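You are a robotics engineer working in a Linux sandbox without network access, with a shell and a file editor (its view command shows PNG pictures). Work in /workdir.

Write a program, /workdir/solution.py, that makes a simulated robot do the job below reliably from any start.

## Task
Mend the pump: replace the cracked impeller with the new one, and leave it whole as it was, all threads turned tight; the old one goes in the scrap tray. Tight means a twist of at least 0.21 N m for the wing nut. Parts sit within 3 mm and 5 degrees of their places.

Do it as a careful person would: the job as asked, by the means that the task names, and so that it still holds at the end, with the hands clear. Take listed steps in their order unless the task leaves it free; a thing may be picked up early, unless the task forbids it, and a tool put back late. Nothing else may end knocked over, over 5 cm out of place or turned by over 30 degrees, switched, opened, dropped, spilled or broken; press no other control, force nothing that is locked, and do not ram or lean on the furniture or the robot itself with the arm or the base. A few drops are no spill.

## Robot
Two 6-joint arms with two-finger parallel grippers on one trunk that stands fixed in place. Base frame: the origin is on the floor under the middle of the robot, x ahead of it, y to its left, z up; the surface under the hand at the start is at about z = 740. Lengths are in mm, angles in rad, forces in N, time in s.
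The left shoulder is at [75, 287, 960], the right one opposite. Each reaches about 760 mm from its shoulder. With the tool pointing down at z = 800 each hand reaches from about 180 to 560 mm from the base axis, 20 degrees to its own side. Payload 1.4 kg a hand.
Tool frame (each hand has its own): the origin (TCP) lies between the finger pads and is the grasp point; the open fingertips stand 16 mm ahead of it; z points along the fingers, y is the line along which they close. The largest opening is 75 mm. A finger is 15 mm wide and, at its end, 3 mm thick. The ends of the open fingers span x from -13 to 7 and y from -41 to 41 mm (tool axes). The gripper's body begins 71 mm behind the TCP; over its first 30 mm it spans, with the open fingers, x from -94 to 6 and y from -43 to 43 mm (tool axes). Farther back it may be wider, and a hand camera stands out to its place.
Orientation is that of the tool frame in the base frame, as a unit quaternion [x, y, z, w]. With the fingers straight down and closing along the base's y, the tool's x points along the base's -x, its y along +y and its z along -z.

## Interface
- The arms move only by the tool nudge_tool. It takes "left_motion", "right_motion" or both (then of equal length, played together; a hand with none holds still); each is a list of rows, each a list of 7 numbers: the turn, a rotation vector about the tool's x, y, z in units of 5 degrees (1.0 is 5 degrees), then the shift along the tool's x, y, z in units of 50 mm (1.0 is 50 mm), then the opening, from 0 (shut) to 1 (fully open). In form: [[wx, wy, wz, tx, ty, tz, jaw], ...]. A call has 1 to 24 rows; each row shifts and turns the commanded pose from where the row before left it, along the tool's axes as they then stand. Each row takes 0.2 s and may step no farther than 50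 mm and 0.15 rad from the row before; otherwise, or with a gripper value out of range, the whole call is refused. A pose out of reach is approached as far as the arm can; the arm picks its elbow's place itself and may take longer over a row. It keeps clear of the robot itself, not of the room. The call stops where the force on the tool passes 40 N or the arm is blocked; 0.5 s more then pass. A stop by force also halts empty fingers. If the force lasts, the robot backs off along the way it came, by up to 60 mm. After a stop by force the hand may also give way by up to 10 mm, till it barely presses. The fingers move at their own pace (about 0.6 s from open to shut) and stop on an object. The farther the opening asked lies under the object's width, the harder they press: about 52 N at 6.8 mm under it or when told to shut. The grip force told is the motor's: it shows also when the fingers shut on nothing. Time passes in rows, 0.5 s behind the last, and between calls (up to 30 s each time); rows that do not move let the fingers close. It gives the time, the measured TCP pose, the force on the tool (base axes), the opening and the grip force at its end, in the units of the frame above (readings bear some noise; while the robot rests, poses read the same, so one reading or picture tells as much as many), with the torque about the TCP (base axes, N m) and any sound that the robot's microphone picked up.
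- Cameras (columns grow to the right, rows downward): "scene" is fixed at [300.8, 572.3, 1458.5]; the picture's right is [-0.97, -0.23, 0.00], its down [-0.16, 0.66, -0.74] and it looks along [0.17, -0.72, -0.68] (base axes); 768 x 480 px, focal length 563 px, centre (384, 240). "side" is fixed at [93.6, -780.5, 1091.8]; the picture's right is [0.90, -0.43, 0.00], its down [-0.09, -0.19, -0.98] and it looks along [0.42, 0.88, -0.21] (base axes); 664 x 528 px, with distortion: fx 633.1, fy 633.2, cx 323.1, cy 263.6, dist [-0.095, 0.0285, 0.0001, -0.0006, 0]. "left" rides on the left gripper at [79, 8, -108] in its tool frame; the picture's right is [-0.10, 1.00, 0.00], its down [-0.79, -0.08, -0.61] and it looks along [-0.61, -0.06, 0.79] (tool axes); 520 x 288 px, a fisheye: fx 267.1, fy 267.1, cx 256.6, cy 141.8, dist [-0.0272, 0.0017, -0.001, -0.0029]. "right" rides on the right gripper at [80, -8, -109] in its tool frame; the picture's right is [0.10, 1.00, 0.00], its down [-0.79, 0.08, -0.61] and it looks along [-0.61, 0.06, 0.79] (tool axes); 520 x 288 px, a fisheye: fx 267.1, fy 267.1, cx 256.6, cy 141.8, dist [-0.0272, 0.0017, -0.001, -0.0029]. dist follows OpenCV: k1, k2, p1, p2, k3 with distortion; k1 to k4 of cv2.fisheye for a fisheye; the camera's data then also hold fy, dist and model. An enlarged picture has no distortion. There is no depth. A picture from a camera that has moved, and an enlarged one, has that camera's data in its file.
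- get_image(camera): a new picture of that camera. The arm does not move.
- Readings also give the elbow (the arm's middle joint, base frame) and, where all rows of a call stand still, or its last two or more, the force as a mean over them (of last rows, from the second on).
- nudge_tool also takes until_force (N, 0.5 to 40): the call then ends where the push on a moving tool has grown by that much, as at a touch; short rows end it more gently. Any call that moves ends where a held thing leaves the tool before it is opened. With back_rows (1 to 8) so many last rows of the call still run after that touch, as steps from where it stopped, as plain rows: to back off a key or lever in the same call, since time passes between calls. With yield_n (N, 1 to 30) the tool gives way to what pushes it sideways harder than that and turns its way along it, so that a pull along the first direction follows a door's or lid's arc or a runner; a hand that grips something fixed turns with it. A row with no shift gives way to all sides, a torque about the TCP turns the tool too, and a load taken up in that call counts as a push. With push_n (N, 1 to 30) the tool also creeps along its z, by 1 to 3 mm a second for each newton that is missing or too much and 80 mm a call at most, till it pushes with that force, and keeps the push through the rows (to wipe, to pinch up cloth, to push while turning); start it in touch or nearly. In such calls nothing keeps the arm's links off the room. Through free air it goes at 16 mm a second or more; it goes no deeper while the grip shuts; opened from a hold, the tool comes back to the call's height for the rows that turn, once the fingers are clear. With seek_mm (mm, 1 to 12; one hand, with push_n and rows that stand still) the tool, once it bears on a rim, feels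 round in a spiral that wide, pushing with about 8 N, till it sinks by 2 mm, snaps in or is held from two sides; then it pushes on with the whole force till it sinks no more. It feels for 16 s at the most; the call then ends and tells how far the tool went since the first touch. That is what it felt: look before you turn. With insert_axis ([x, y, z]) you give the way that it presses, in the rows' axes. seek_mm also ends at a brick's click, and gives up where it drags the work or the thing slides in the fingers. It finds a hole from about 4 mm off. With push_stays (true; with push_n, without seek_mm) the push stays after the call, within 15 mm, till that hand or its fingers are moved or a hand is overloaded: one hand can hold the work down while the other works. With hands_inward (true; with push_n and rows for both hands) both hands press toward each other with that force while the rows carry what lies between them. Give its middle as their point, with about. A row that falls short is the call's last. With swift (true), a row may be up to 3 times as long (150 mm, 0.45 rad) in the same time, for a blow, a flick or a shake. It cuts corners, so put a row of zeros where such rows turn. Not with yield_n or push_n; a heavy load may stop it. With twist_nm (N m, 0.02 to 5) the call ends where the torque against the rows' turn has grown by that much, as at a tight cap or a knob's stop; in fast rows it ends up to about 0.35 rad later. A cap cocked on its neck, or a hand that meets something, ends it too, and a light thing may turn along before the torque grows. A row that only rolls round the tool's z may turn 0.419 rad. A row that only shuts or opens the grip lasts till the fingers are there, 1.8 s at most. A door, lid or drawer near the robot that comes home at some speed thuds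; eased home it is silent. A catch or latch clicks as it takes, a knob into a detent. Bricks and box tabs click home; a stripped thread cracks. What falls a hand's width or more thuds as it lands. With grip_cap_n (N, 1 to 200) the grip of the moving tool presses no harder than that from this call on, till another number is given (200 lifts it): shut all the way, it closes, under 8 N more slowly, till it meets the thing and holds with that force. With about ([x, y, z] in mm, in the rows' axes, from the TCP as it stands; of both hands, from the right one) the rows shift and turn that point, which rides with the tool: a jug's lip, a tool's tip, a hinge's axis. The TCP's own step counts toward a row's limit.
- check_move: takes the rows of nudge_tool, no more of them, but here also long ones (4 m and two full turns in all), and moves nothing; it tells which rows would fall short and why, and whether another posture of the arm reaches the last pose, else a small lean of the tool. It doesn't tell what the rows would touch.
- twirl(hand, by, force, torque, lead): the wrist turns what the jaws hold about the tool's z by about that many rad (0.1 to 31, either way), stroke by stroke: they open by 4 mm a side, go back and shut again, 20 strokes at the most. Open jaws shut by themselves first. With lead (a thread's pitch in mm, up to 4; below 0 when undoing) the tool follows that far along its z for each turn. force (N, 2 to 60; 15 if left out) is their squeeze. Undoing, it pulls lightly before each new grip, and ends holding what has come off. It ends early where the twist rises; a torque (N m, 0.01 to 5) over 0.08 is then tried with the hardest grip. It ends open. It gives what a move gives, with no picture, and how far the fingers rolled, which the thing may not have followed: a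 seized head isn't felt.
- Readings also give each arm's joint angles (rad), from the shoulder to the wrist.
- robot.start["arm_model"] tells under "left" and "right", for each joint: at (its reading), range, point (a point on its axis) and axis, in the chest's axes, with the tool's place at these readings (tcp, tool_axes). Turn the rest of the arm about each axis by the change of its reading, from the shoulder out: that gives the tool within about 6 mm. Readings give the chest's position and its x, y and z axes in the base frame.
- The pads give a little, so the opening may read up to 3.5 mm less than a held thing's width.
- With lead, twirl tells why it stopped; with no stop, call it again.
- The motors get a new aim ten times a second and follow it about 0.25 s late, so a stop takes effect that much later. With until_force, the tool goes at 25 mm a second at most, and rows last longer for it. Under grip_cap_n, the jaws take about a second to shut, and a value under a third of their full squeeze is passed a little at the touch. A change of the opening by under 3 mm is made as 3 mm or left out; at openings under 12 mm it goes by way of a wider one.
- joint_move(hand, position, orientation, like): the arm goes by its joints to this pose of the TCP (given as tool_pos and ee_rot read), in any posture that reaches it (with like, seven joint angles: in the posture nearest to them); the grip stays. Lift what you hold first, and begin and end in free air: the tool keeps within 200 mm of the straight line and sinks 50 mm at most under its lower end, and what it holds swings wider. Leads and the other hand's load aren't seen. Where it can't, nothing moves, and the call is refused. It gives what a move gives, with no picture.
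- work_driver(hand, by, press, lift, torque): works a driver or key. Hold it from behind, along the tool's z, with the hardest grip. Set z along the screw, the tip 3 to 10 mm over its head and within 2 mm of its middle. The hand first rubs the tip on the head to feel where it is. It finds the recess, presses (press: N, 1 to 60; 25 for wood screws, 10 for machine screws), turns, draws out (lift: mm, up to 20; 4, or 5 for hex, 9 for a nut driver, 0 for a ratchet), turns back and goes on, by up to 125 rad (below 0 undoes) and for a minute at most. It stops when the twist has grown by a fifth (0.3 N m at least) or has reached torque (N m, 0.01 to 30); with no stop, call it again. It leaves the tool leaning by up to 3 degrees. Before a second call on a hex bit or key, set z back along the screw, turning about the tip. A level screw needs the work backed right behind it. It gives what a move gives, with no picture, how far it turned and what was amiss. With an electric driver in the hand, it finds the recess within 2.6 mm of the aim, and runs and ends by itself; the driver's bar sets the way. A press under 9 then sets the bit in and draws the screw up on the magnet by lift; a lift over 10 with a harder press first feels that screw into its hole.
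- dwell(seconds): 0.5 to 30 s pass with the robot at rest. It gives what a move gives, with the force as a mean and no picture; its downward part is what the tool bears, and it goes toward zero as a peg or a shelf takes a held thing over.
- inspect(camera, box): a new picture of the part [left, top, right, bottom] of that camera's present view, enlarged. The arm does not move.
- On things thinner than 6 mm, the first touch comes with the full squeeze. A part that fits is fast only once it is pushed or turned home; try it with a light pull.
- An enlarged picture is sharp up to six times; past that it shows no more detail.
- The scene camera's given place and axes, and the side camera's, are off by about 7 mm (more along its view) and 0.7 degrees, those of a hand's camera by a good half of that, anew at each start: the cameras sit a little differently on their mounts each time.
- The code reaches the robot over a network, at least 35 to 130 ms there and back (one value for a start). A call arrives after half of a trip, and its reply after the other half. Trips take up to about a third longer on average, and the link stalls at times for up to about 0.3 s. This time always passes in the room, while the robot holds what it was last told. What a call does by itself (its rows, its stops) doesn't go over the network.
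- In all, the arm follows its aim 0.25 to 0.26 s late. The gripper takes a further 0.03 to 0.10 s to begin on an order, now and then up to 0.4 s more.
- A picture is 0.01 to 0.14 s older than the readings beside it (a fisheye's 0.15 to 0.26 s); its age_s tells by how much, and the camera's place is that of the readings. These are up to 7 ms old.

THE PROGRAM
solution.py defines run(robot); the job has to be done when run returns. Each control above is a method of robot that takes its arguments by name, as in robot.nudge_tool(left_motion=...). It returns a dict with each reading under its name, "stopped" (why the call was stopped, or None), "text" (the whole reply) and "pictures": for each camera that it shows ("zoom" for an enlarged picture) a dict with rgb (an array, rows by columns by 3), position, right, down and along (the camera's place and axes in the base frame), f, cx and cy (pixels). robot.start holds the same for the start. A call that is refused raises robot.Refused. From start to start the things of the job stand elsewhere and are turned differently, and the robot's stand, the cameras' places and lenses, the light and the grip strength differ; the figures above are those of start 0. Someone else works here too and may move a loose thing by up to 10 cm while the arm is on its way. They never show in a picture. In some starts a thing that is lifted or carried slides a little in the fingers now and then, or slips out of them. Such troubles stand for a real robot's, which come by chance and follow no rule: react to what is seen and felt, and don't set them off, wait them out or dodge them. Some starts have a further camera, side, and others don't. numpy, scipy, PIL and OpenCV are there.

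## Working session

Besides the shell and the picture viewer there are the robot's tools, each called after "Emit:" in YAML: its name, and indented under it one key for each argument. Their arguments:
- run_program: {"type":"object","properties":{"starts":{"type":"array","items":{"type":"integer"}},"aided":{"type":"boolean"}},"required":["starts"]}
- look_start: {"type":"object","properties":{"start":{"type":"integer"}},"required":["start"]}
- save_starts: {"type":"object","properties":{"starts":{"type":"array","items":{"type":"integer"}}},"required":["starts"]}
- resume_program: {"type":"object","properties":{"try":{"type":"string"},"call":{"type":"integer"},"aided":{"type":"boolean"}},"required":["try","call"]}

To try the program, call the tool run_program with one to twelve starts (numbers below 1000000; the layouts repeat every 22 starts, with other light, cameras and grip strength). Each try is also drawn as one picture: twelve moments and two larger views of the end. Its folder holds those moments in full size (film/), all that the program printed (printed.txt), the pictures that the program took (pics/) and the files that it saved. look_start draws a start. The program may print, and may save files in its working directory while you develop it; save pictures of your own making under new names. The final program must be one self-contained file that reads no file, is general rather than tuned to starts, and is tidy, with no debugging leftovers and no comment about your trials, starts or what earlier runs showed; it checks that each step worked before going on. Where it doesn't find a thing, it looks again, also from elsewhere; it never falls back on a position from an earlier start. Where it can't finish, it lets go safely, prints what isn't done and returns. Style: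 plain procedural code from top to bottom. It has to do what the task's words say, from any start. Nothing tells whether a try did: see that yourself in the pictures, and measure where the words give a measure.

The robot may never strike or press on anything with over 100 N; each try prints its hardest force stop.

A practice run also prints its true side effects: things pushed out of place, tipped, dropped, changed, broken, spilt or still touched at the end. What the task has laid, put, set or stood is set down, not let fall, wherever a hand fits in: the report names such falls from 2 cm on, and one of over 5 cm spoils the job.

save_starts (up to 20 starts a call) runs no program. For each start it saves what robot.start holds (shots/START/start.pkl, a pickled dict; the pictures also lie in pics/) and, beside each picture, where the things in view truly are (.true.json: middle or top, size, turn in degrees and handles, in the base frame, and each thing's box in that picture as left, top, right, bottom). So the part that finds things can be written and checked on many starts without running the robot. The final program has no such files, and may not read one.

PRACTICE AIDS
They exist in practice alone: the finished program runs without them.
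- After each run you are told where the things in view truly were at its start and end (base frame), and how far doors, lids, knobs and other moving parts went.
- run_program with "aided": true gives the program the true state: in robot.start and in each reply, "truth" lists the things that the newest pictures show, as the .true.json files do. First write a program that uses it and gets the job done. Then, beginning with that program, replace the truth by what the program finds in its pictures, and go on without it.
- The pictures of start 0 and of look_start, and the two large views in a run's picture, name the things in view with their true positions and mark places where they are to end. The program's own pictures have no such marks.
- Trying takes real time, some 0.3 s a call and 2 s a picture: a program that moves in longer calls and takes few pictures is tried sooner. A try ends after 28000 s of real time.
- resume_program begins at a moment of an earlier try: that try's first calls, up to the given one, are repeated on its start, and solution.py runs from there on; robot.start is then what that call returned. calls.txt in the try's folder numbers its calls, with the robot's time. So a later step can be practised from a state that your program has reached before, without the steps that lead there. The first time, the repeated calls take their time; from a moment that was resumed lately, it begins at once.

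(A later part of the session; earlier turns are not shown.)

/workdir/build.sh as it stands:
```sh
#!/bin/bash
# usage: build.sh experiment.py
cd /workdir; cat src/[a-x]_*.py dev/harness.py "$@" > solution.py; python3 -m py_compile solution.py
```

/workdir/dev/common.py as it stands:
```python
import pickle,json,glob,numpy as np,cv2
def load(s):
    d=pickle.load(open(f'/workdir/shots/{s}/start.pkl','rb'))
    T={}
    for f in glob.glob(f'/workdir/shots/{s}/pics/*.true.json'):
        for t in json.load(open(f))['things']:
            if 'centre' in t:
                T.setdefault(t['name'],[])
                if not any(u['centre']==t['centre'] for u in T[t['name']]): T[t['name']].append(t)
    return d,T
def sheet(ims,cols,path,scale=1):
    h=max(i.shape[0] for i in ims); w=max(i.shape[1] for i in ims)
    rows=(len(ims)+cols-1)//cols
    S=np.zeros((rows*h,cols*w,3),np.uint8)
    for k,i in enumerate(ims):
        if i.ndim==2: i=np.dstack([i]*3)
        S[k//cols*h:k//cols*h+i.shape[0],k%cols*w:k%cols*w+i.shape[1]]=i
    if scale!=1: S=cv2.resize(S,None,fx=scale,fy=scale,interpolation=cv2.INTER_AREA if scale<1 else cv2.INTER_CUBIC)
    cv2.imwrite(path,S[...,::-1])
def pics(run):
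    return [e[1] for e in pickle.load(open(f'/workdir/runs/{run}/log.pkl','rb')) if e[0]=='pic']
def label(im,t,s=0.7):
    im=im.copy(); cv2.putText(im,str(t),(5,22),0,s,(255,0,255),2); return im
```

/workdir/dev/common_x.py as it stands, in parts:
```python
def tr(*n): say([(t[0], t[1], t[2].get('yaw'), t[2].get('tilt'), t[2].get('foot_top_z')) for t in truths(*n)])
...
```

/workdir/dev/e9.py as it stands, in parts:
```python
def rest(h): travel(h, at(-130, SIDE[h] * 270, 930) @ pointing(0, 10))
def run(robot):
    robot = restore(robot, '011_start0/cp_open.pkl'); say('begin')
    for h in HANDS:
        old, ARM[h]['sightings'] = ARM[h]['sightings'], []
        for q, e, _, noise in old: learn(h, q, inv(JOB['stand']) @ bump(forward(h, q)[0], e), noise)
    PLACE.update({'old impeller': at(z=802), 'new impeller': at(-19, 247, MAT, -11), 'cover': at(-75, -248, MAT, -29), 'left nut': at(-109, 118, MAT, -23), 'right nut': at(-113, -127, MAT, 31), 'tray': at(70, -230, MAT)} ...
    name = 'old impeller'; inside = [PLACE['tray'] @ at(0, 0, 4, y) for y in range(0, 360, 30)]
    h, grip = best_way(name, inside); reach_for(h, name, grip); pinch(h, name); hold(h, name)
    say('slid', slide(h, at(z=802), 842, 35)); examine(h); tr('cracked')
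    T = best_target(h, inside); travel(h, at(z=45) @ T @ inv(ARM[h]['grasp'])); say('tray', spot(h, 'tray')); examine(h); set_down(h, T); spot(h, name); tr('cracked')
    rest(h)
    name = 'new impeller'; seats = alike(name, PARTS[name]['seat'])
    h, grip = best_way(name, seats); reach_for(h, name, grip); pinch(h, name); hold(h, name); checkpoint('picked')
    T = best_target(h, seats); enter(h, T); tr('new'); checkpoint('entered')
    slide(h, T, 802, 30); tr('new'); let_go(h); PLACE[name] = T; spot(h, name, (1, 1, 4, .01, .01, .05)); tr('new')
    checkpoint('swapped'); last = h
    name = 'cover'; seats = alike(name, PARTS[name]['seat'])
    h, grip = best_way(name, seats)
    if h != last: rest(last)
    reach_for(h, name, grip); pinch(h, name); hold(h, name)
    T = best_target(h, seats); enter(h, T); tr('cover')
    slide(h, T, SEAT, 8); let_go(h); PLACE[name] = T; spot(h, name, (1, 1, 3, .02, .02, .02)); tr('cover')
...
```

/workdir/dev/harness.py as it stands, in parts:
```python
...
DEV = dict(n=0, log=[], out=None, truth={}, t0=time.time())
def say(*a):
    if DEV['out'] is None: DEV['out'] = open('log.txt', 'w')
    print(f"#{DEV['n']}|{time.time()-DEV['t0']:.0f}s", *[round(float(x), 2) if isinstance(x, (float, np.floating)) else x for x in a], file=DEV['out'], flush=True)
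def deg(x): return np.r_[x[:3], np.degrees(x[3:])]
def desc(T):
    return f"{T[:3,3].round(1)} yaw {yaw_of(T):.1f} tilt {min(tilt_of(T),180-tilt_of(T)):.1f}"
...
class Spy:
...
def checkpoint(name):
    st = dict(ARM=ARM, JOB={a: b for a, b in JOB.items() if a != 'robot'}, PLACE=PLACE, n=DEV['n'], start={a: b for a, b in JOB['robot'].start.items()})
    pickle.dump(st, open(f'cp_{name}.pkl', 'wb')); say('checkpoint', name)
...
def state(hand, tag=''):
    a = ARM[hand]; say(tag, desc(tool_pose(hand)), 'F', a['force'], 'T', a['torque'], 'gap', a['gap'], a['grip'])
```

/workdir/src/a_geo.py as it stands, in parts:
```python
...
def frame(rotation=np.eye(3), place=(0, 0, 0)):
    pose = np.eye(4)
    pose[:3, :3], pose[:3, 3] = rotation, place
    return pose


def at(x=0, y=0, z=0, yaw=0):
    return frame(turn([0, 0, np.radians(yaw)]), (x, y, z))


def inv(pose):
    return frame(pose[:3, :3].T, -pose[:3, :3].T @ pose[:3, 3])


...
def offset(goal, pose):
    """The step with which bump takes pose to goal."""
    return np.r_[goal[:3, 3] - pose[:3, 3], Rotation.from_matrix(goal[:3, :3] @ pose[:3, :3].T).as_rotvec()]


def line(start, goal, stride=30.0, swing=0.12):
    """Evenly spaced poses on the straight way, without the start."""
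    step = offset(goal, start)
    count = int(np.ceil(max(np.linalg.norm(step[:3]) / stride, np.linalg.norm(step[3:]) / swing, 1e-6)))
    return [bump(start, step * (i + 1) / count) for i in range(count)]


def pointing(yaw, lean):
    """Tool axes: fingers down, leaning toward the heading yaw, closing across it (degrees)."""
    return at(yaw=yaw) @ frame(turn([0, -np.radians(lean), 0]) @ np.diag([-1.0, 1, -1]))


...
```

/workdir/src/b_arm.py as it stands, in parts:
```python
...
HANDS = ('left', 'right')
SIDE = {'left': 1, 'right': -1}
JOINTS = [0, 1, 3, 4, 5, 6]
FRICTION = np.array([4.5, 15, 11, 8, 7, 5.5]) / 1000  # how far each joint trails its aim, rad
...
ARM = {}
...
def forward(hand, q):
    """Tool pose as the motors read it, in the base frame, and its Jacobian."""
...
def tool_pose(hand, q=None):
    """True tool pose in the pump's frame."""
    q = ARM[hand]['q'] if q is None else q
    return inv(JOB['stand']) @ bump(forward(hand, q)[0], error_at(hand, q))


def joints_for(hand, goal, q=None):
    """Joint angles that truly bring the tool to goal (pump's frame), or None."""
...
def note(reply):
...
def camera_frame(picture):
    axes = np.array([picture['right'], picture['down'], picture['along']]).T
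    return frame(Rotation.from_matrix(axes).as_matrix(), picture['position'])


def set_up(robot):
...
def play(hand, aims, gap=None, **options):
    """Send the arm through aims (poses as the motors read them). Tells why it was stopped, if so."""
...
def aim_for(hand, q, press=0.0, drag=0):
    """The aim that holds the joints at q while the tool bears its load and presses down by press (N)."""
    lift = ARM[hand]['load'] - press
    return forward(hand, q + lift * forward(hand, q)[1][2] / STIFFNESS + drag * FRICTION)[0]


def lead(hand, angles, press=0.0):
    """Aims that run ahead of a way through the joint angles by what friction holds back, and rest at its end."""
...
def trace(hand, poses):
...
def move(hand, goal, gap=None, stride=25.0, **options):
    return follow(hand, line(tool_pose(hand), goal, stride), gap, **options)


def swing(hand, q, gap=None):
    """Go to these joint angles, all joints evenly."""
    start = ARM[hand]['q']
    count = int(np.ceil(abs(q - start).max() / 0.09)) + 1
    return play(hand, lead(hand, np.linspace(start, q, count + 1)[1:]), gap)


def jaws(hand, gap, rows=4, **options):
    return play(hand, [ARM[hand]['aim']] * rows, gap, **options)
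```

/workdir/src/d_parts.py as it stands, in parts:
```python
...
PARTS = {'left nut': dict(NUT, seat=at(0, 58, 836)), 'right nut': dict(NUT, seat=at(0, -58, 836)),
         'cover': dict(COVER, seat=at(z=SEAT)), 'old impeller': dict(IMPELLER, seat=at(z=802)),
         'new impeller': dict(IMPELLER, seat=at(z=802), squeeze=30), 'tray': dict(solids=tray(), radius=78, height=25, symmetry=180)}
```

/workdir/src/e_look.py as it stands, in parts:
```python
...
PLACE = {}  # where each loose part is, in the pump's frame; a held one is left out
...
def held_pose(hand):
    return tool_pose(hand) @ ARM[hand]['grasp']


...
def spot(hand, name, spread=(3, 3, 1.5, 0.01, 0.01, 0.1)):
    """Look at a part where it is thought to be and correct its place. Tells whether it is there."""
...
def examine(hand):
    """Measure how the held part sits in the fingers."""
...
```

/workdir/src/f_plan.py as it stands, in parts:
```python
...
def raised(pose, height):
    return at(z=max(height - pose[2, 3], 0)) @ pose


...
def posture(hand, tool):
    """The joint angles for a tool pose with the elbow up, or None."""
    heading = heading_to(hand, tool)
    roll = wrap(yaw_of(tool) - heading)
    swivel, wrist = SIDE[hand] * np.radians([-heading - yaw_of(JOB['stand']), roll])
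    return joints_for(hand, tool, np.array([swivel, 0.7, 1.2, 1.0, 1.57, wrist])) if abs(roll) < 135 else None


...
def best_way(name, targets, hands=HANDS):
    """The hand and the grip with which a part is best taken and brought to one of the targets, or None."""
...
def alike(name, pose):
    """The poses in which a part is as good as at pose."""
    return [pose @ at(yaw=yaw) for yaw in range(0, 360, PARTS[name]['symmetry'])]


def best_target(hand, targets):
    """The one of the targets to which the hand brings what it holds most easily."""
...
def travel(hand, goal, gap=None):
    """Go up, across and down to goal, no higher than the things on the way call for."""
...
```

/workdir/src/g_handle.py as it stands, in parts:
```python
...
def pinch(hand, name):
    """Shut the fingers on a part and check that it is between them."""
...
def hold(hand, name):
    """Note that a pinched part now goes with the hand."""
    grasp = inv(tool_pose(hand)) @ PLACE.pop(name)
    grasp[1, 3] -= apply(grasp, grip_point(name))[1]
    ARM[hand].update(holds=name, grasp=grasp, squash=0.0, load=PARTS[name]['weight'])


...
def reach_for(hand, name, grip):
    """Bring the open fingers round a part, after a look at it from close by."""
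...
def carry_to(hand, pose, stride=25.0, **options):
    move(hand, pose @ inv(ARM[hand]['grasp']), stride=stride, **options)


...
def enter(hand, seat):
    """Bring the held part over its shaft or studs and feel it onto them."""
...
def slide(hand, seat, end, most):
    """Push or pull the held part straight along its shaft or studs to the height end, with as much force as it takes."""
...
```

View /workdir/v/a.png

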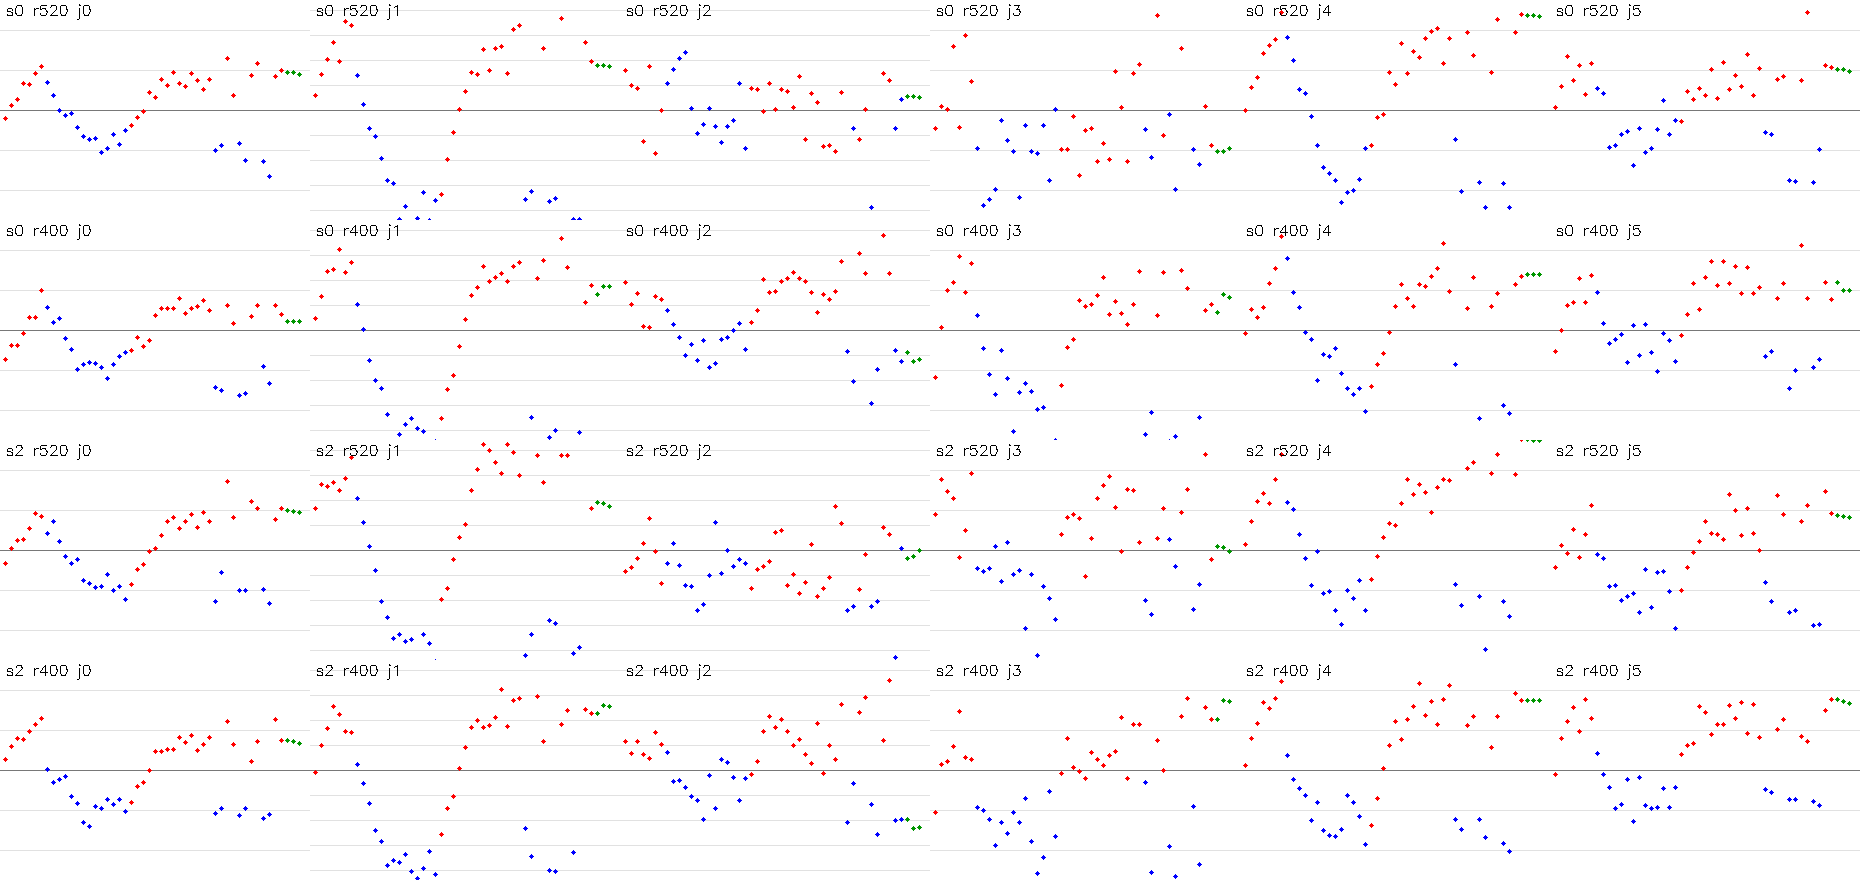

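```bash
cd /workdir/dev && cat > t11.py <<'E'
from kv import *
from common import load
d,T=load(2)
class R: start=d
set_up(R)
np.set_printoptions(precision=1)
D=pickle.load(open(f'/workdir/runs/016_start2/data.pkl','rb'))
h='left';q0=posture(h,at(60, SIDE[h] * 300, 0, -SIDE[h] * 15) @ at(520, 0, 930) @ pointing(0, 25));print(q0)
for x in [x for x in D if x[1]==520][:42]:
    print(x[3],x[4]*1000,x[5]*1000,(x[4]-x[5])*1000,offset(forward(h,q0+x[4])[0],forward(h,q0+x[5])[0])[:3],x[6])
E
python3 t11.py | sed 's/  */ /g'
```

```text
[ 0.3 0.8 0.9 1. 1.6 -0. ]
1 [2. 5. 4. 3. 3. 3.] [ 3.6 -3.2 8.3 -1.4 2.3 5.2] [-1.6 8.2 -4.3 4.4 0.7 -2.2] [-0.1 1.1 -3. ] [ 4.9 -1.1 1.7]
1 [ 4. 10. 8. 6. 6. 6.] [ 3.9 -3.1 11.6 -2.8 2.4 5.4] [ 0.1 13.1 -3.6 8.8 3.6 0.6] [-1.6 0.9 -5.9] [-0.5 0.3 0.2]
1 [ 6. 15. 12. 9. 9. 9.] [ 4.8 2.3 13.7 1.7 3. 9.5] [ 1.2 12.7 -1.7 7.3 6. -0.5] [-1.7 0.9 -6.2] [-2.6 0.6 -0.4]
1 [ 8. 20. 16. 12. 12. 12.] [ 6.7 6.5 14.6 5.5 5. 9.4] [ 1.3 13.5 1.4 6.5 7. 2.6] [-2.2 1. -7.4] [-0.5 0. 0.6]
1 [10. 25. 20. 15. 15. 15.] [ 7.3 13.1 13.7 15.9 9.2 15.9] [ 2.7 11.9 6.3 -0.9 5.8 -0.9] [-1.8 0.1 -7.7] [-1. 0.6 0.9]
1 [12. 30. 24. 18. 18. 18.] [ 7.4 15.7 24.4 15.6 9.2 16. ] [ 4.6 14.3 -0.4 2.4 8.8 2. ] [-1.4 -0.6 -7. ] [0.5 0.7 1.8]
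1 [14. 35. 28. 21. 21. 21.] [ 9.8 16.5 34.7 11.5 9. 15.4] [ 4.2 18.5 -6.7 9.5 12. 5.6] [-1.7 0.1 -7.4] [-2. 0.9 0.3]
1 [12. 30. 24. 18. 18. 18.] [ 9.9 19.8 26.6 20.3 12.1 18.6] [ 2.1 10.2 -2.6 -2.3 5.9 -0.6] [ 0.6 -0.2 -4.1] [-2.7 1.3 -1.2]
1 [10. 25. 20. 15. 15. 15.] [ 6.4 19.4 18.6 17.6 9.9 16.1] [ 3.6 5.6 1.4 -2.6 5.1 -1.1] [-0.2 -0.9 -3. ] [ 3.1 -1.6 1.4]
1 [ 8. 20. 16. 12. 12. 12.] [ 6.9 19.2 19.2 14.3 10.1 16.5] [ 1.1 0.8 -3.2 -2.3 1.9 -4.5] [ 1.2 -0.4 0.7] [0.6 0. 0.1]
1 [ 6. 15. 12. 9. 9. 9.] [ 6.8 19.1 19. 8.6 10. 13.5] [-0.8 -4.1 -7. 0.4 -1. -4.5] [ 1.7 -0. 4.1] [ 1.4 -0.3 0.6]
1 [ 4. 10. 8. 6. 6. 6.] [ 5.7 20.4 15.4 10. 10.4 12.3] [ -1.7 -10.4 -7.4 -4. -4.4 -6.3] [ 3. -0.4 7.6] [ 1.2 -0.8 -0.2]
1 [2. 5. 4. 3. 3. 3.] [ 3.2 18.5 16.2 2.1 3.2 8.8] [ -1.2 -13.5 -12.2 0.9 -0.2 -5.8] [ 3.1 0. 10.4] [ 2.6 -1.4 -0.7]
1 [ 0. 0. 0. 0. 0. -0.] [ 3.9 17.8 10.9 3. 5.4 5.5] [ -3.9 -17.8 -10.9 -3. -5.4 -5.5] [ 4. 0.3 12.4] [-0.7 -0.4 -1.5]
1 [-2. -5. -4. -3. -3. -3.] [ 2.2 12. 1.1 -0.4 2.1 4.8] [ -4.2 -17. -5.1 -2.6 -5.1 -7.8] [ 2.6 1. 10.3] [ 3.4 -0.7 -0.4]
1 [ -4. -10. -8. -6. -6. -6.] [ 0.7 8.4 -13.5 3.8 1.5 -3.5] [ -4.7 -18.4 5.5 -9.8 -7.5 -2.5] [1.9 0.9 8.1] [ 2.6 -1.1 0.5]
1 [ -6. -15. -12. -9. -9. -9.] [-1.4 2.9 -7.3 -5.9 0.3 -1.8] [ -4.6 -17.9 -4.7 -3.1 -9.3 -7.2] [ 2.4 0.6 10.7] [ 3.5 -2.1 -0.6]
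1 [ -8. -20. -16. -12. -12. -12.] [ -4.9 6.4 -15.8 1.1 -6.9 -9.2] [ -3.1 -26.4 -0.2 -13.1 -5.1 -2.8] [ 3.8 -0. 14.3] [ 0.4 -0.1 -2. ]
1 [-10. -25. -20. -15. -15. -15.] [ -4.9 -8.2 -16.7 -10.4 -8.9 -12.3] [ -5.1 -16.8 -3.3 -4.6 -6.1 -2.7] [2.4 1.2 9.9] [ 7.6 -2.1 0.7]
1 [-12. -30. -24. -18. -18. -18.] [ -7.5 -11.3 -22. -12. -14.2 -12.8] [ -4.5 -18.7 -2. -6. -3.8 -5.2] [ 2.4 1.4 10.6] [ 3.9 -0.7 0.4]
1 [-14. -35. -28. -21. -21. -21.] [ -7.8 -12.6 -25.4 -12.3 -13.4 -11.2] [ -6.2 -22.4 -2.6 -8.7 -7.6 -9.8] [ 3.3 1.7 12.9] [-0.4 0. -1. ]
1 [-12. -30. -24. -18. -18. -18.] [ -7.7 -20.1 -16.2 -19.9 -14.3 -12.9] [-4.3 -9.9 -7.8 1.9 -3.7 -5.1] [1.6 1.5 7.4] [-0.8 0.5 -0.6]
1 [-10. -25. -20. -15. -15. -15.] [ -7.6 -17.2 -16.1 -19. -14.2 -12.8] [-2.4 -7.8 -3.9 4. -0.8 -2.2] [0.3 1.2 4.9] [ 5. -1. 1.7]
1 [ -8. -20. -16. -12. -12. -12.] [ -6.2 -18.2 -12.7 -16.5 -13.6 -11.6] [-1.8 -1.8 -3.3 4.5 1.6 -0.4] [-0. 1.3 1.7] [2. 0.5 1.1]
1 [ -6. -15. -12. -9. -9. -9.] [ -5.9 -17.6 -9.7 -13. -12.4 -10.1] [-0.1 2.6 -2.3 4. 3.4 1.1] [-0.3 0.7 -0.9] [ 3.3 -0.8 1.2]
1 [ -4. -10. -8. -6. -6. -6.] [ -4.2 -15.1 -11.6 -2.7 -9. -9.5] [ 0.2 5.1 3.6 -3.3 3. 3.5] [-0. 0.3 -3.5] [-4.1 0.9 -1.4]
1 [-2. -5. -4. -3. -3. -3.] [ -3.8 -17. -7.9 -4.4 -8.8 -5.1] [ 1.8 12. 3.9 1.4 5.8 2.1] [-1.4 0.3 -7.3] [ 4.1 -0.7 1.2]
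1 [ 0. 0. 0. 0. 0. -0.] [ -3.6 -16.1 7.2 -6.4 -8.8 -2. ] [ 3.6 16.1 -7.2 6.4 8.8 2. ] [-0.5 -0.4 -6.2] [-2.5 0.2 -0.1]
1 [2. 5. 4. 3. 3. 3.] [ -2. -16.1 8.8 -5. -4. 1.6] [ 4. 21.1 -4.8 8. 7. 1.4] [-1.7 -0.6 -9.5] [ 0.1 -0.1 0.6]
1 [ 4. 10. 8. 6. 6. 6.] [ 1.3 -9.9 16.8 -3.2 -2.2 -0.9] [ 2.7 19.9 -8.8 9.2 8.2 6.9] [-1. -0.1 -7.7] [-1.7 0.3 1.1]
1 [ 6. 15. 12. 9. 9. 9.] [ 2.4 -2.6 18.5 3.7 1.8 4.1] [ 3.6 17.6 -6.5 5.3 7.2 4.9] [-0.7 -0.7 -7. ] [0.5 1.2 1.1]
1 [ 8. 20. 16. 12. 12. 12.] [ 3.6 4.6 14.9 12.2 7.3 10.2] [ 4.4 15.4 1.1 -0.2 4.7 1.8] [-1.2 -1.3 -7.9] [-2.2 1.2 -0.5]
1 [10. 25. 20. 15. 15. 15.] [ 7.1 3.9 29.3 7.5 7.1 9.8] [ 2.9 21.1 -9.3 7.5 7.9 5.2] [-0.7 -0.2 -7.9] [0.1 0.8 1.1]
1 [12. 30. 24. 18. 18. 18.] [ 7.3 10.5 31.7 10.5 9.2 15.9] [ 4.7 19.5 -7.7 7.5 8.8 2.1] [-1.2 -0.7 -7.6] [0.8 0.9 2.2]
1 [14. 35. 28. 21. 21. 21.] [10.4 20.1 33.5 20. 12.3 21. ] [ 3.6 14.9 -5.5 1. 8.7 -0. ] [ 0.2 -0.4 -5.6] [-4.4 1.6 -1.7]
1 [ -4. -10. 64. -6. -6. -6.] [ 2.4 11.1 55.2 0.3 -1.7 -1.9] [ -6.4 -21.1 8.8 -6.3 -4.3 -4.1] [1.2 2.5 8. ] [ 4.1 -1.6 1.4]
1 [-22. -55. 100. -33. -33. -33.] [-19.2 -38.1 94.7 -24.9 -26. -26.6] [ -2.8 -16.9 5.3 -8.1 -7. -6.4] [1.4 0.2 7.1] [ 4.8 -1.6 0.9]
1 [ -4. -10. 64. -6. -6. -6.] [-12.6 -29. 76.1 -7.5 -16.1 -12.9] [ 8.6 19. -12.1 1.5 10.1 6.9] [ 0.9 -3.3 -5.6] [-4.2 2. -1.7]
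1 [14. 35. 28. 21. 21. 21.] [ 9.9 21.5 39.4 15.8 10.1 16.6] [ 4.1 13.5 -11.4 5.2 10.9 4.4] [ 0.6 -0.6 -3.4] [-2.7 1.9 -0.9]
3 [ -4. -10. 64. -6. -6. -6.] [ 1.1 4.1 71.9 -7.3 -0.2 1.8] [ -5.1 -14.1 -7.9 1.3 -5.8 -7.8] [2.7 1.3 9.2] [ 4.3 -1.5 0.5]
3 [-22. -55. 100. -33. -33. -33.] [-17. -40.3 100.9 -30.9 -20.5 -25.4] [ -5. -14.7 -0.9 -2.1 -12.5 -7.6] [1.4 0.5 7.6] [ 1.6 -1.2 0.6]
3 [ -4. -10. 64. -6. -6. -6.] [-10.1 -28.9 75.3 -10.7 -15.6 -9.5] [ 6.1 18.9 -11.3 4.7 9.6 3.5] [ 0.3 -1.8 -6. ] [-2.9 1. -1. ]
```

```bash
cd /workdir/dev && cat > t12.py <<'E'
from kv import *
from common import load
L=pickle.load(open('/workdir/runs/006_start2/log.pkl','rb'))
print(len(L),[ (e[0],type(e[1]).__name__) for e in L[:8]])
d,T=load(2)
class R: start=d
set_up(R)
def find(e):
    for x in e:
        if isinstance(x,dict) and 'left_tool_pos' in x: return x
rs=[r for r in map(find,L) if r]
print(len(rs),[k for k in rs[-1]], rs[-1]['left_ee_rot'],rs[-1]['left_joint angles'],rs[-1]['left_tool_pos'])
for h in HANDS:
    X=[]
    for r in rs:
        P=forward(h,np.array(r[h+'_joint angles'])[JOINTS])[0]
        Q=frame(Rotation.from_quat(r[h+'_ee_rot']).as_matrix(),r[h+'_tool_pos'])
        X.append(offset(P,Q)*[1,1,1,1000,1000,1000])
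    X=np.array(X);print(h,X.mean(0),X.std(0))
for s in range(6):
    d,T=load(s);R.start=d;set_up(R);h='left'
    Q=frame(Rotation.from_quat(d[h+'_ee_rot']).as_matrix(),d[h+'_tool_pos'])
    print(s,np.array(d[h+'_joint angles'])[JOINTS]*1000-ARM[h]['zero']*1000,offset(forward(h,ARM[h]['zero'])[0],Q)*[1,1,1,1000,1000,1000], (inv(Q)@camera_frame(d['pictures'][h]))[:3,3],(inv(forward(h,ARM[h]['zero'])[0])@camera_frame(d['pictures'][h]))[:3,3])
print(d['pictures']['left']['right'],d['pictures']['left']['position'])
E
python3 t12.py
```

```text
18 [('move', 'str'), ('move', 'str'), ('move', 'str'), ('pic', 'dict'), ('move', 'str'), ('pic', 'dict'), ('move', 'str'), ('pic', 'dict')]
10 ['stopped', 'text', 'time', 'left_tool_pos', 'left_ee_rot', 'left_contact_force', 'left_mean force', 'left_wrist_torque', 'left_finger_gap', 'left_grip_force', 'left_joint angles', 'left_elbow', 'right_tool_pos', 'right_ee_rot', 'right_contact_force', 'right_mean force', 'right_wrist_torque', 'right_finger_gap', 'right_grip_force', 'right_joint angles', 'right_elbow', "left joints allow a turn about the tool's z of", 'chest position', 'chest axes', 'truth'] [0.0, 1.0, 0.003, 0.003] [0.161, 0.215, 0.0, 1.901, 1.021, 1.58, 0.161] [330.1, 250.1, 901.7]
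left [ 0.06 -0.22 -0.12 -0.12  0.01  0.  ] [0.2  0.18 0.14 1.17 0.8  0.95]
right [ 0.09 -0.27 -0.07 -0.19 -0.49 -0.04] [0.21 0.23 0.11 0.39 0.99 1.31]
0 [ 0.43 -0.47 -1.13 -0.35  0.26  0.57] [-0.08 -0.05 -0.3   0.54 -0.6   0.75] [  78.64    8.18 -107.41] [  78.48    8.35 -107.75]
1 [ 0.4  -0.44  0.38  0.72 -0.36  0.21] [ 0.4  -0.1   0.1  -0.2   0.64 -0.96] [  78.94    8.08 -109.51] [  79.42    8.08 -109.36]
2 [ 0.46 -0.27  0.02  0.91  0.6  -0.67] [ 0.11 -0.45  0.    0.69  0.6   1.  ] [  79.69    7.84 -109.63] [  79.86    8.45 -109.57]
3 [ 0.77  0.35 -0.6  -0.64 -0.27  0.48] [0.01 0.15 0.   0.54 1.35 1.15] [  80.58    7.88 -109.57] [  80.72    7.88 -109.45]
4 [ 0.19  0.62 -0.36  0.28  0.45  1.11] [-0.04  0.04 -0.1  -1.16 -0.04  0.74] [  79.74    8.4  -109.48] [  79.69    8.3  -109.59]
5 [ 0.74  0.33  0.87  0.73 -0.07  0.28] [-0.38 -0.05  0.1   0.29 -0.25  1.15] [  80.96    7.46 -109.46] [  80.54    7.64 -109.38]
[ 0.1   0.99 -0.  ] [ 174.3  108.2 1121.2]
```

```bash
cd /workdir && sed -n 5,6p runs/016_start2/calls.txt | cut -c1-300; cat > dev/e10.py <<'E'
def run(robot):
    robot = Spy(robot); set_up(robot); data = []
    for h, r, lean in (('left', 520, 25),):
        goal = at(60, SIDE[h] * 300, 0, -SIDE[h] * 15) @ at(r, 0, 930) @ pointing(0, lean)
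        q0 = posture(h, goal); swing(h, q0); qa = q0.copy()
        def go(d, n, hold, tag):
            nonlocal qa
            qs = [qa + d * (i + 1) / n for i in range(n)] + [qa + d] * hold; qa = qa + d
            play(h, [forward(h, q)[0] for q in qs]); r = DEV['reply']
            say(((qa - q0) * 1000).round(), ((np.array(r[h + '_joint angles'])[JOINTS] - q0) * 1000).round(), ((ARM[h]['q'] - q0) * 1000).round(), np.array(r[h + '_tool_pos']) - goal[:3, 3])
        for i in range(4): go(np.zeros(6), 1, 1, 'wait')
        for j in (1, 2):
            step = np.eye(6)[j] * .005
            for s, n in ((1, 7), (-1, 12), (1, 5)):
                for i in range(n): go(s * step, 1, 1, 'stair')
E
./build.sh dev/common_x.py dev/e10.py
```

```text
5 7.2 s nudge_tool
6 8.2 s nudge_tool
```

Emit:
run_program:
  starts: [2]

```text
start 2: the program ran to its end; ended at 57 s after 53 calls; force stops 0; side effects: none; picture: runs/017_start2/film.png
truly, at the start (base frame, mm): new impeller middle [462.0, 127.0, 774.0], turned -135.0 degrees; pump cover middle [455.0, -100.0, 843.0], turned -90.0 degrees; wing nut middle [455.0, -42.0, 846.0], turned -90.0 degrees; wing nut middle [455.0, -158.0, 846.0], turned -90.0 degrees; scrap tray top [525.0, -330.0, 756.0], turned -90.0 degrees; pump body middle [455.0, -100.0, 801.0], turned -90.0 degrees; pump work board middle [455.0, -100.0, 750.0], turned -90.0 degrees; scrap tray middle [525.0, -330.0, 764.0], turned -90.0 degrees
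truly, at the end (base frame, mm): new impeller middle [462.0, 127.0, 774.0], turned -135.0 degrees; pump cover middle [455.0, -100.0, 843.0], turned -90.0 degrees; wing nut middle [455.0, -42.0, 846.0], turned -90.0 degrees; wing nut middle [455.0, -158.0, 846.0], turned -90.0 degrees; scrap tray top [525.0, -330.0, 756.0], turned -90.0 degrees; pump body middle [455.0, -100.0, 801.0], turned -90.0 degrees; pump work board middle [455.0, -100.0, 750.0], turned -90.0 degrees; scrap tray middle [525.0, -330.0, 764.0], turned -90.0 degrees; pump leaflet middle [787.0, -118.0, 873.0], turned -88.0 degrees
```

```bash
cd /workdir && sed 's/  */ /g; s/^#[0-9]*|[0-9]*s//; s/\. / /g' runs/017_start2/log.txt
```

```text
 [0 0 0 0 0 0.] [3 1 3 2 0 2.] [ 2 0 5 1 -0 1.] [-1.38 -0.61 -1.7 ]
 [0 0 0 0 0 0.] [3 1 4 2 0 2.] [ 2 1 3 2 -0 1.] [-1.48 -0.61 -1.7 ]
 [0 0 0 0 0 0.] [3 1 4 2 0 2.] [ 2 1 3 2 -0 1.] [-1.48 -0.61 -1.7 ]
 [0 0 0 0 0 0.] [3 1 4 2 0 2.] [ 2 1 3 2 -0 1.] [-1.48 -0.61 -1.8 ]
 [0 5 0 0 0 0.] [3 3 4 3 0 2.] [2 2 3 4 0 2.] [-1.98 -0.61 -2.4 ]
 [ 0 10 0 0 0 0.] [ 3 3 4 -2 0 2.] [ 1 -0 9 -4 -0 1.] [-1.18 -0.41 -2.4 ]
 [ 0 15 0 0 0 0.] [3 3 6 0 0 2.] [ 1 4 3 2 -0 1.] [-1.38 -0.31 -2.9 ]
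 [ 0 20 0 0 0 0.] [ 3 3 10 -5 0 2.] [ 1 4 6 -2 -0 1.] [-1.08 -0.41 -3.7 ]
 [ 0 25 0 0 0 0.] [ 3 12 3 2 0 2.] [ 1 12 2 3 -0 1.] [-1.68 -0.41 -6.6 ]
 [ 0 30 0 0 0 0.] [ 3 19 4 -2 0 2.] [ 1 16 12 -7 -0 1.] [ -1.68 -0.31 -11.1 ]
 [ 0 35 0 0 0 0.] [ 3 19 6 -4 0 2.] [ 2 17 9 -5 -0 1.] [ -1.48 -0.61 -11 ]
 [ 0 30 0 0 0 0.] [ 3 19 4 -2 0 2.] [ 1 17 9 -5 -0 1.] [ -1.38 -0.21 -11 ]
 [ 0 25 0 0 0 0.] [ 3 19 1 -2 0 2.] [ 2 21 -6 3 -0 1.] [-0.28 -0.91 -8.7 ]
 [ 0 20 0 0 0 0.] [ 3 19 -1 2 0 2.] [ 2 18 -1 3 -0 1.] [-1.18 -0.61 -8.9 ]
 [ 0 15 0 0 0 0.] [ 3 19 -6 7 0 2.] [ 1 20 -9 8 -0 1.] [-0.98 -0.51 -7.7 ]
 [ 0 10 0 0 0 0.] [ 3 19 -4 0 0 2.] [ 1 20 -11 5 -0 1.] [ 0.32 -0.61 -7.1 ]
 [0 5 0 0 0 0.] [ 3 19 -4 3 0 2.] [ 1 20 -10 7 -0 1.] [-0.48 -0.61 -7.4 ]
 [0 0 0 0 0 0.] [ 1 17 -4 2 0 2.] [ 1 17 -5 3 0 3.] [-0.18 -0.51 -7.2 ]
 [ 0 -5 0 0 0 0.] [ 3 19 -6 7 0 2.] [ 1 21 -13 12 -0 1.] [-0.88 -0.61 -7.1 ]
 [ 0 -10 0 0 0 0.] [ 1 12 3 -2 0 2.] [ 0 13 -4 3 0 2.] [-0.38 -0.01 -5.6 ]
 [ 0 -15 0 0 0 0.] [ 3 5 3 -2 0 2.] [ 2 5 1 -0 -0 1.] [-0.48 -0.81 -2.8 ]
 [ 0 -20 0 0 0 0.] [ 3 1 3 -2 0 2.] [ 2 2 -0 0 0 2.] [-0.38 -1.11 -0.7 ]
 [ 0 -25 0 0 0 0.] [ 3 -4 3 0 0 2.] [ 1 -3 0 1 -0 1.] [-0.48 -0.71 1.3 ]
 [ 0 -20 0 0 0 0.] [ 3 -2 3 0 0 2.] [ 2 -0 -4 5 0 2.] [-0.58 -1.01 1.1 ]
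 [ 0 -15 0 0 0 0.] [ 3 -4 3 -2 0 2.] [ 2 -5 5 -3 0 2.] [-0.38 -1.01 1.1 ]
 [ 0 -10 0 0 0 0.] [ 1 -2 3 -2 0 2.] [ 1 -2 1 0 1 3.] [-0.28 -0.51 0.9 ]
 [ 0 -5 0 0 0 0.] [ 3 -2 8 -2 0 2.] [ 1 -2 5 1 -0 1.] [-1.28 -0.41 -0.7 ]
 [0 0 0 0 0 0.] [ 1 -2 8 -2 0 2.] [ 0 -1 4 1 0 2.] [-1.08 0.09 -0.7 ]
 [0 0 5 0 0 0.] [ 3 -2 8 -2 0 2.] [ 1 -2 5 0 -0 1.] [-1.28 -0.21 -0.7 ]
 [ 0 0 10 0 0 0.] [ 1 -2 13 0 0 2.] [ 1 -4 13 1 0 3.] [-3.08 0.29 -2.3 ]
 [ 0 0 15 0 0 0.] [ 3 -2 13 0 0 2.] [ 1 -4 13 1 -0 1.] [-3.18 -0.01 -2.3 ]
 [ 0 0 20 0 0 0.] [ 4 -2 13 0 0 2.] [ 3 -4 15 0 0 2.] [-3.38 -0.81 -2.6 ]
 [ 0 0 25 0 0 0.] [ 3 -2 25 0 0 2.] [ 1 -1 22 2 -0 1.] [-5.18 0.79 -6.4 ]
 [ 0 0 30 0 0 0.] [ 1 -2 29 -2 0 2.] [ 1 -4 31 -3 0 2.] [-5.98 1.09 -7.7 ]
 [ 0 0 35 0 0 0.] [ 3 -2 38 -5 0 2.] [ 1 -3 35 -2 -0 1.] [-7.18 1.19 -9.5 ]
 [ 0 0 30 0 0 0.] [ 1 -2 36 -2 0 2.] [ 1 -3 35 -1 0 2.] [-7.38 1.49 -9.5 ]
 [ 0 0 25 0 0 0.] [ 3 -2 29 -2 0 2.] [ 1 -3 28 -0 -0 1.] [-6.08 0.79 -7.1 ]
 [ 0 0 20 0 0 0.] [ 1 -2 24 2 0 2.] [ 0 -0 19 5 0 2.] [-5.18 1.19 -6.1 ]
 [ 0 0 15 0 0 0.] [ 3 -2 20 0 0 2.] [ 1 -1 16 2 -0 1.] [-4.18 0.29 -4.7 ]
 [ 0 0 10 0 0 0.] [ 3 -2 17 0 0 2.] [ 2 -2 14 3 -0 1.] [-3.78 -0.01 -3.5 ]
 [0 0 5 0 0 0.] [ 1 -2 8 3 0 2.] [ 1 -3 9 2 0 2.] [-2.48 0.19 -1.6 ]
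 [0 0 0 0 0 0.] [ 3 -2 8 3 0 2.] [ 1 -1 6 5 -0 1.] [-2.38 -0.21 -1.3 ]
 [ 0 0 -5 0 0 0.] [ 1 -1 -10 7 0 2.] [ 0 -2 -8 6 0 2.] [ 0.32 -0.21 3.4 ]
 [ 0 0 -10 0 0 0.] [ 3 -2 -11 0 0 2.] [ 1 -3 -10 -1 -0 1.] [ 2.12 -1.11 4.5 ]
 [ 0 0 -15 0 0 0.] [ 3 -1 -11 2 0 2.] [ 1 1 -17 6 -0 1.] [ 2.02 -1.31 4.5 ]
 [ 0 0 -20 0 0 0.] [ 1 -1 -11 0 0 2.] [ 0 1 -18 4 0 2.] [ 2.62 -0.91 4.7 ]
 [ 0 0 -25 0 0 0.] [ 4 -1 -16 0 0 2.] [ 3 -2 -15 -0 -0 1.] [ 2.82 -2.31 5.8 ]
 [ 0 0 -20 0 0 0.] [ 3 -2 -15 -2 0 2.] [ 1 -4 -14 -1 -0 1.] [ 3.12 -1.71 6.5 ]
 [ 0 0 -15 0 0 0.] [ 1 -2 -15 0 0 2.] [ -0 -2 -16 0 -0 1.] [ 3.22 -0.81 5.9 ]
 [ 0 0 -10 0 0 0.] [ 1 -1 -10 0 0 2.] [ 1 -2 -10 -0 1 3.] [ 1.92 -1.11 3.8 ]
 [ 0 0 -5 0 0 0.] [ 3 -2 -3 -4 0 2.] [ 1 -4 1 -6 -0 1.] [ 1.12 -1.11 2.2 ]
 [0 0 0 0 0 0.] [ 3 -1 -3 0 0 2.] [ 1 -2 -3 1 -0 1.] [ 0.42 -0.81 1.8 ]
```

```bash
cd /workdir && python3 - <<'E'
s=open('dev/e9.py').read()
i=s.index("    T = best_target(h, seats); enter(h, T); tr('new')")
s=s[:i]+'''    T = best_target(h, seats); a = ARM[h]; meeting = raised(T, 836.2)
    travel(h, at(z=20) @ meeting @ inv(a['grasp'])); examine(h)
    def seek(push, mm=5):
        down = tool_pose(h)[:3, :3].T @ [0, 0, -1]
        note(robot.nudge_tool(**{h + '_motion': [[0] * 6 + [a['jaw']]] * 3}, push_n=push, seek_mm=mm, insert_axis=down.tolist()))
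        say('seek', desc(held_pose(h)), a['force'], 'aim-read', deg(offset(a['aim'], forward(h, a['q'])[0])), DEV['reply']['text'][:600] if DEV.setdefault('first', DEV['n']) == DEV['n'] else ''); tr('new')
    for trial, off in enumerate(((0, 0), (2, -2), (-2, -2))):
        carry_to(h, at(*off, 8) @ meeting, 6); examine(h)
        carry_to(h, at(*off, -3) @ meeting, 3); tr('new')
        seek(28); examine(h); say(a['force'])
        play(h, [a['aim']] * 3); state(h, 'still')
        name, grasp = a['holds'], a['grasp']; P = held_pose(h); a['holds'] = None; PLACE[name] = P; a['load'] = 0
        jaws(h, 32, 1, grip_cap_n=200); state(h, 'open')
        play(h, [at(z=z) @ a['aim'] for z in (15, 30, 45, 60)]); say('aim-read', deg(offset(a['aim'], forward(h, a['q'])[0]))); state(h, 'up')
        goal = forward(h, joints_for(h, at(z=50) @ T @ grip))[0]
        note(robot.joint_move(hand=h, position=goal[:3, 3].tolist(), orientation=Rotation.from_matrix(goal[:3, :3]).as_quat().tolist(), like=DEV['reply'][h + '_joint angles']))
        a['aim'] = goal; say('joint_move aim-read', deg(offset(a['aim'], forward(h, a['q'])[0])), DEV['reply']['time'])
        spot(h, name, (1, 1, 4, .01, .01, .05)); tr('new')
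        if trial == 2: break
        reach_for(h, name, grip); pinch(h, name); hold(h, name); slide(h, T, 842, 35); examine(h)
    checkpoint('swapped')
'''
open('dev/e11.py','w').write(s)
E
./build.sh dev/common_x.py dev/e11.py
```

```text
(no output)
```

Emit:
resume_program:
  try: "011_start0"
  call: 335
  aided: true

```text
start 0: the program crashed; ended at 591 s after 65 calls; force stops 0; side effects: seapump impeller is still touched; picture: runs/018_start0/film.png
truly, at the start (base frame, mm): new impeller middle [436.0, 197.0, 774.0], turned -101.0 degrees; pump cover middle [455.0, -50.0, 843.0], turned -90.0 degrees; wing nut middle [455.0, 8.0, 846.0], turned -90.0 degrees; wing nut middle [455.0, -108.0, 846.0], turned -90.0 degrees; scrap tray top [525.0, -280.0, 756.0], turned -90.0 degrees; pump body middle [455.0, -50.0, 801.0], turned -90.0 degrees; pump work board middle [455.0, -50.0, 750.0], turned -90.0 degrees; scrap tray middle [525.0, -280.0, 764.0], turned -90.0 degrees
truly, at the end (base frame, mm): new impeller middle [456.0, -50.0, 903.0], turned -92.0 degrees; pump cover middle [380.0, -298.0, 763.0], turned -119.0 degrees; wing nut middle [346.0, 68.0, 762.0], turned -113.0 degrees; wing nut middle [342.0, -177.0, 762.0], turned 121.0 degrees; cracked impeller middle [523.0, -277.0, 778.0], turned -90.0 degrees; scrap tray top [525.0, -280.0, 756.0], turned -90.0 degrees; pump body middle [455.0, -50.0, 801.0], turned -90.0 degrees; pump work board middle [455.0, -50.0, 750.0], turned -90.0 degrees; scrap tray middle [525.0, -280.0, 764.0], turned -90.0 degrees; pump leaflet middle [779.0, -47.0, 873.0], turned -90.0 degrees; lamp work board middle [450.0, -50.0, 516.0], turned -90.0 degrees
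Traceback (most recent call last):
  File "solution.py", line 1019, in run
    reach_for(h, name, grip); pinch(h, name); hold(h, name); slide(h, T, 842, 35); examine(h)
    ~~~~~~~~~^^^^^^^^^^^^^^^
  File "solution.py", line 862, in reach_for
    raise Trouble('the %s is not where it was' % name)
<run_path>.Trouble: the new impeller is not where it was
```

```bash
cd /workdir && cut -c1-420 runs/018_start0/log.txt | sed -n '/checkpoint picked/,$p' | grep -v 'bearings True 2.5 0.[5-9]' | sed 's/  */ /g' | head -70
```

```text
#379|70s checkpoint picked
#381|76s travel left [ -7.3 3.8 898.4] yaw -30.1 tilt 24.5 F [-2.4 2.4 -2.9] T [-0.05 -0.04 -0.04] gap 16.0 29.4
#383|81s examine 0.28 16.0 22 0.68 [ -0.4 1.5 850.2] yaw -0.1 tilt 1.2 [ 1.44 -1.24 -0.14 0.21 0.57 -0.54]
#384|85s carry [ -3.5 2.1 835.2] yaw 0.1 tilt 1.4 err [-3.49 2.11 -9.02 0.07] F [ 1.8 -2.7 0.1] 16.0
#386|87s examine 0.28 16.0 1 0.74 [ -3.1 2.3 834.8] yaw -0.1 tilt 0.5 [ 0.96 -0.41 -0.24 -0.43 -0.87 0.03]
#387|89s carry [ -2.6 2.6 833.8] yaw -0.1 tilt 0.7 err [-2.6 2.58 0.56 -0.06] F [-0.7 0.7 0.3] 16.0
#387|89s [('new impeller', [451.0, -47.0, 858.0], -90.0, 0, [836.0, 880.0])]
#388|120s nudge_tool left 3 {'push_n': 28, 'seek_mm': 5, 'insert_axis': [0.40653435412704014, 0.003293217253602284, 0.9136295604245452]} t 578.5 [445.8, -46.0, 882.1] F [-5.2, 2.8, 6.0] T [-0.02, -0.11, 0.07] gap 16.0 29.1 ['the left tool went since the first touch: [-1.2, 1.0, -1.1]']
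#388|120s seek [ 1.4 0.5 833.3] yaw -0.5 tilt 7.6 [-5.2 2.8 6. ] aim-read [ 4.04 -6.1 5.22 4.69 4.94 0.12] time: 578.5
left_tool_pos: [445.8, -46.0, 882.1]
left_ee_rot: [0.242, 0.928, -0.102, 0.264]
left_contact_force: [-5.2, 2.8, 6.0]
left_mean force: [-1.23, 0.94, 8.01]
left_wrist_torque: [-0.02, -0.11, 0.07]
left_finger_gap: 16.0
left_grip_force: 29.1
left_joint angles: [0.733, 0.651, 0.0, 1.408, 0.51, 1.63, 0.204]
left_elbow: [194.0, 180.0, 1169.9]
right_tool_pos: [328.9, -316.8, 932.4]
right_ee_rot: [0.018, 0.995, 0.009, 0.098]
right_contact_force: [0.3, 0.5, -0.6]
right_mean force: [0.29, 0.26, -0.21]
right_wrist_torque: [-0.03, -0.01, -0.01]
right_finger_gap: 32.0
right_grip_force: 0.0
right
#388|120s [('new impeller', [451.0, -47.0, 858.0], -89.0, 3, [834.0, 882.0])]
#390|125s examine 0.28 16.0 22 0.57 [ -1.5 0.8 835. ] yaw -0.3 tilt 3.2 [-1.81 1.64 -0.03 3.12 3.17 0.12]
#390|125s [-5.2 2.8 6. ]
#391|134s still [-10.4 7.2 879.7] yaw -30.2 tilt 32.1 F [-3.5 1.5 6.3] T [ 0. -0.08 0.03] gap 16.0 29.4
#392|136s open [-13.1 8.8 874.4] yaw -30.1 tilt 31.4 F [-1.5 0.8 4.3] T [0.09 0.1 0.06] gap 32.8 4.6
#393|138s aim-read [ 22.34 -23.6 47.52 -0.18 -0.94 0.22]
#393|138s up [-29. 25.8 897.1] yaw -30.0 tilt 24.5 F [ 0.9 -1.7 -1.3] T [-0.08 -0.01 -0.04] gap 32.8 4.5
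#394|139s joint_move aim-read [ 2.28 -1.75 -0.59 0.23 -0.28 -0.09] 586.8
#396|141s spot new impeller False 1 0.11 [ -1.3 0.3 834.4] yaw -0.6 tilt 3.1 [-0.15 -0.2 -0.4 0.23 -0.16 -0.27]
#396|141s [('new impeller', [458.0, -51.0, 881.0], -91.0, 21, [847.0, 914.0])]
#398|144s travel left [ -7.2 6.5 923.3] yaw -30.2 tilt 26.9 F [ 4. -3.8 -0.8] T [-0.01 0. 0.03] gap 32.8 3.9
#400|146s spot new impeller False 1 0.13 [ 5.4 2.9 836.2] yaw 5.6 tilt 3.1 [ 6.57 2.41 1.41 -0.08 0.17 5.94]
```

```bash
cd /workdir && python3 - <<'E'
s=open('dev/e9.py').read()
i=s.index("    name = 'old impeller'; inside")
s=s[:i]+'''    rest('right'); data = []
    name = 'new impeller'; seats = alike(name, PARTS[name]['seat'])
    h, grip = best_way(name, seats); reach_for(h, name, grip); pinch(h, name); hold(h, name)
    T = best_target(h, seats); a = ARM[h]
    travel(h, at(z=90) @ T @ inv(a['grasp'])); examine(h)
    rng = np.random.default_rng(0); F0 = FRICTION.copy()
    for variant in range(3):
        for i in range(14):
            P = at(*rng.uniform(-3, 3, 2), 90 + (8, 2, -3, -9)[i % 4]) @ T; G = P @ inv(a['grasp'])
            q0 = a['q']; qt = joints_for(h, G)
            if variant == 0: move(h, G, stride=6)
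            if variant == 1: play(h, [aim_for(h, q) for q in trace(h, line(tool_pose(h), G, 6))] + [aim_for(h, qt)])
            if variant == 2:
                aim = lead(h, [qt])[0]; play(h, line(a['aim'], aim, 2.5) + [aim])
            say(variant, ((qt - q0) * 1000).round(), ((a['q'] - qt) * 1000).round(), offset(held_pose(h), P)[:3].round(1), a['force'][2])
'''
open('dev/e11.py','w').write(s)
E
./build.sh dev/common_x.py dev/e11.py
```

```text
(no output)
```

Emit:
resume_program:
  try: "011_start0"
  call: 335
  aided: true

```text
start 0: the program ran to its end; ended at 582 s after 57 calls; force stops 0; side effects: seapump impeller is still touched; picture: runs/019_start0/film.png
truly, at the start (base frame, mm): new impeller middle [436.0, 197.0, 774.0], turned -101.0 degrees; pump cover middle [455.0, -50.0, 843.0], turned -90.0 degrees; wing nut middle [455.0, 8.0, 846.0], turned -90.0 degrees; wing nut middle [455.0, -108.0, 846.0], turned -90.0 degrees; scrap tray top [525.0, -280.0, 756.0], turned -90.0 degrees; pump body middle [455.0, -50.0, 801.0], turned -90.0 degrees; pump work board middle [455.0, -50.0, 750.0], turned -90.0 degrees; scrap tray middle [525.0, -280.0, 764.0], turned -90.0 degrees
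truly, at the end (base frame, mm): new impeller middle [449.0, -45.0, 909.0], turned -90.0 degrees; pump cover middle [380.0, -298.0, 763.0], turned -119.0 degrees; wing nut middle [346.0, 68.0, 762.0], turned -113.0 degrees; wing nut middle [342.0, -177.0, 762.0], turned 121.0 degrees; cracked impeller middle [455.0, -50.0, 824.0], turned -90.0 degrees; scrap tray top [525.0, -280.0, 756.0], turned -90.0 degrees; pump body middle [455.0, -50.0, 801.0], turned -90.0 degrees; pump work board middle [455.0, -50.0, 750.0], turned -90.0 degrees; scrap tray middle [525.0, -280.0, 764.0], turned -90.0 degrees; pump leaflet middle [779.0, -47.0, 873.0], turned -90.0 degrees; lamp work board middle [450.0, -50.0, 516.0], turned -90.0 degrees
```

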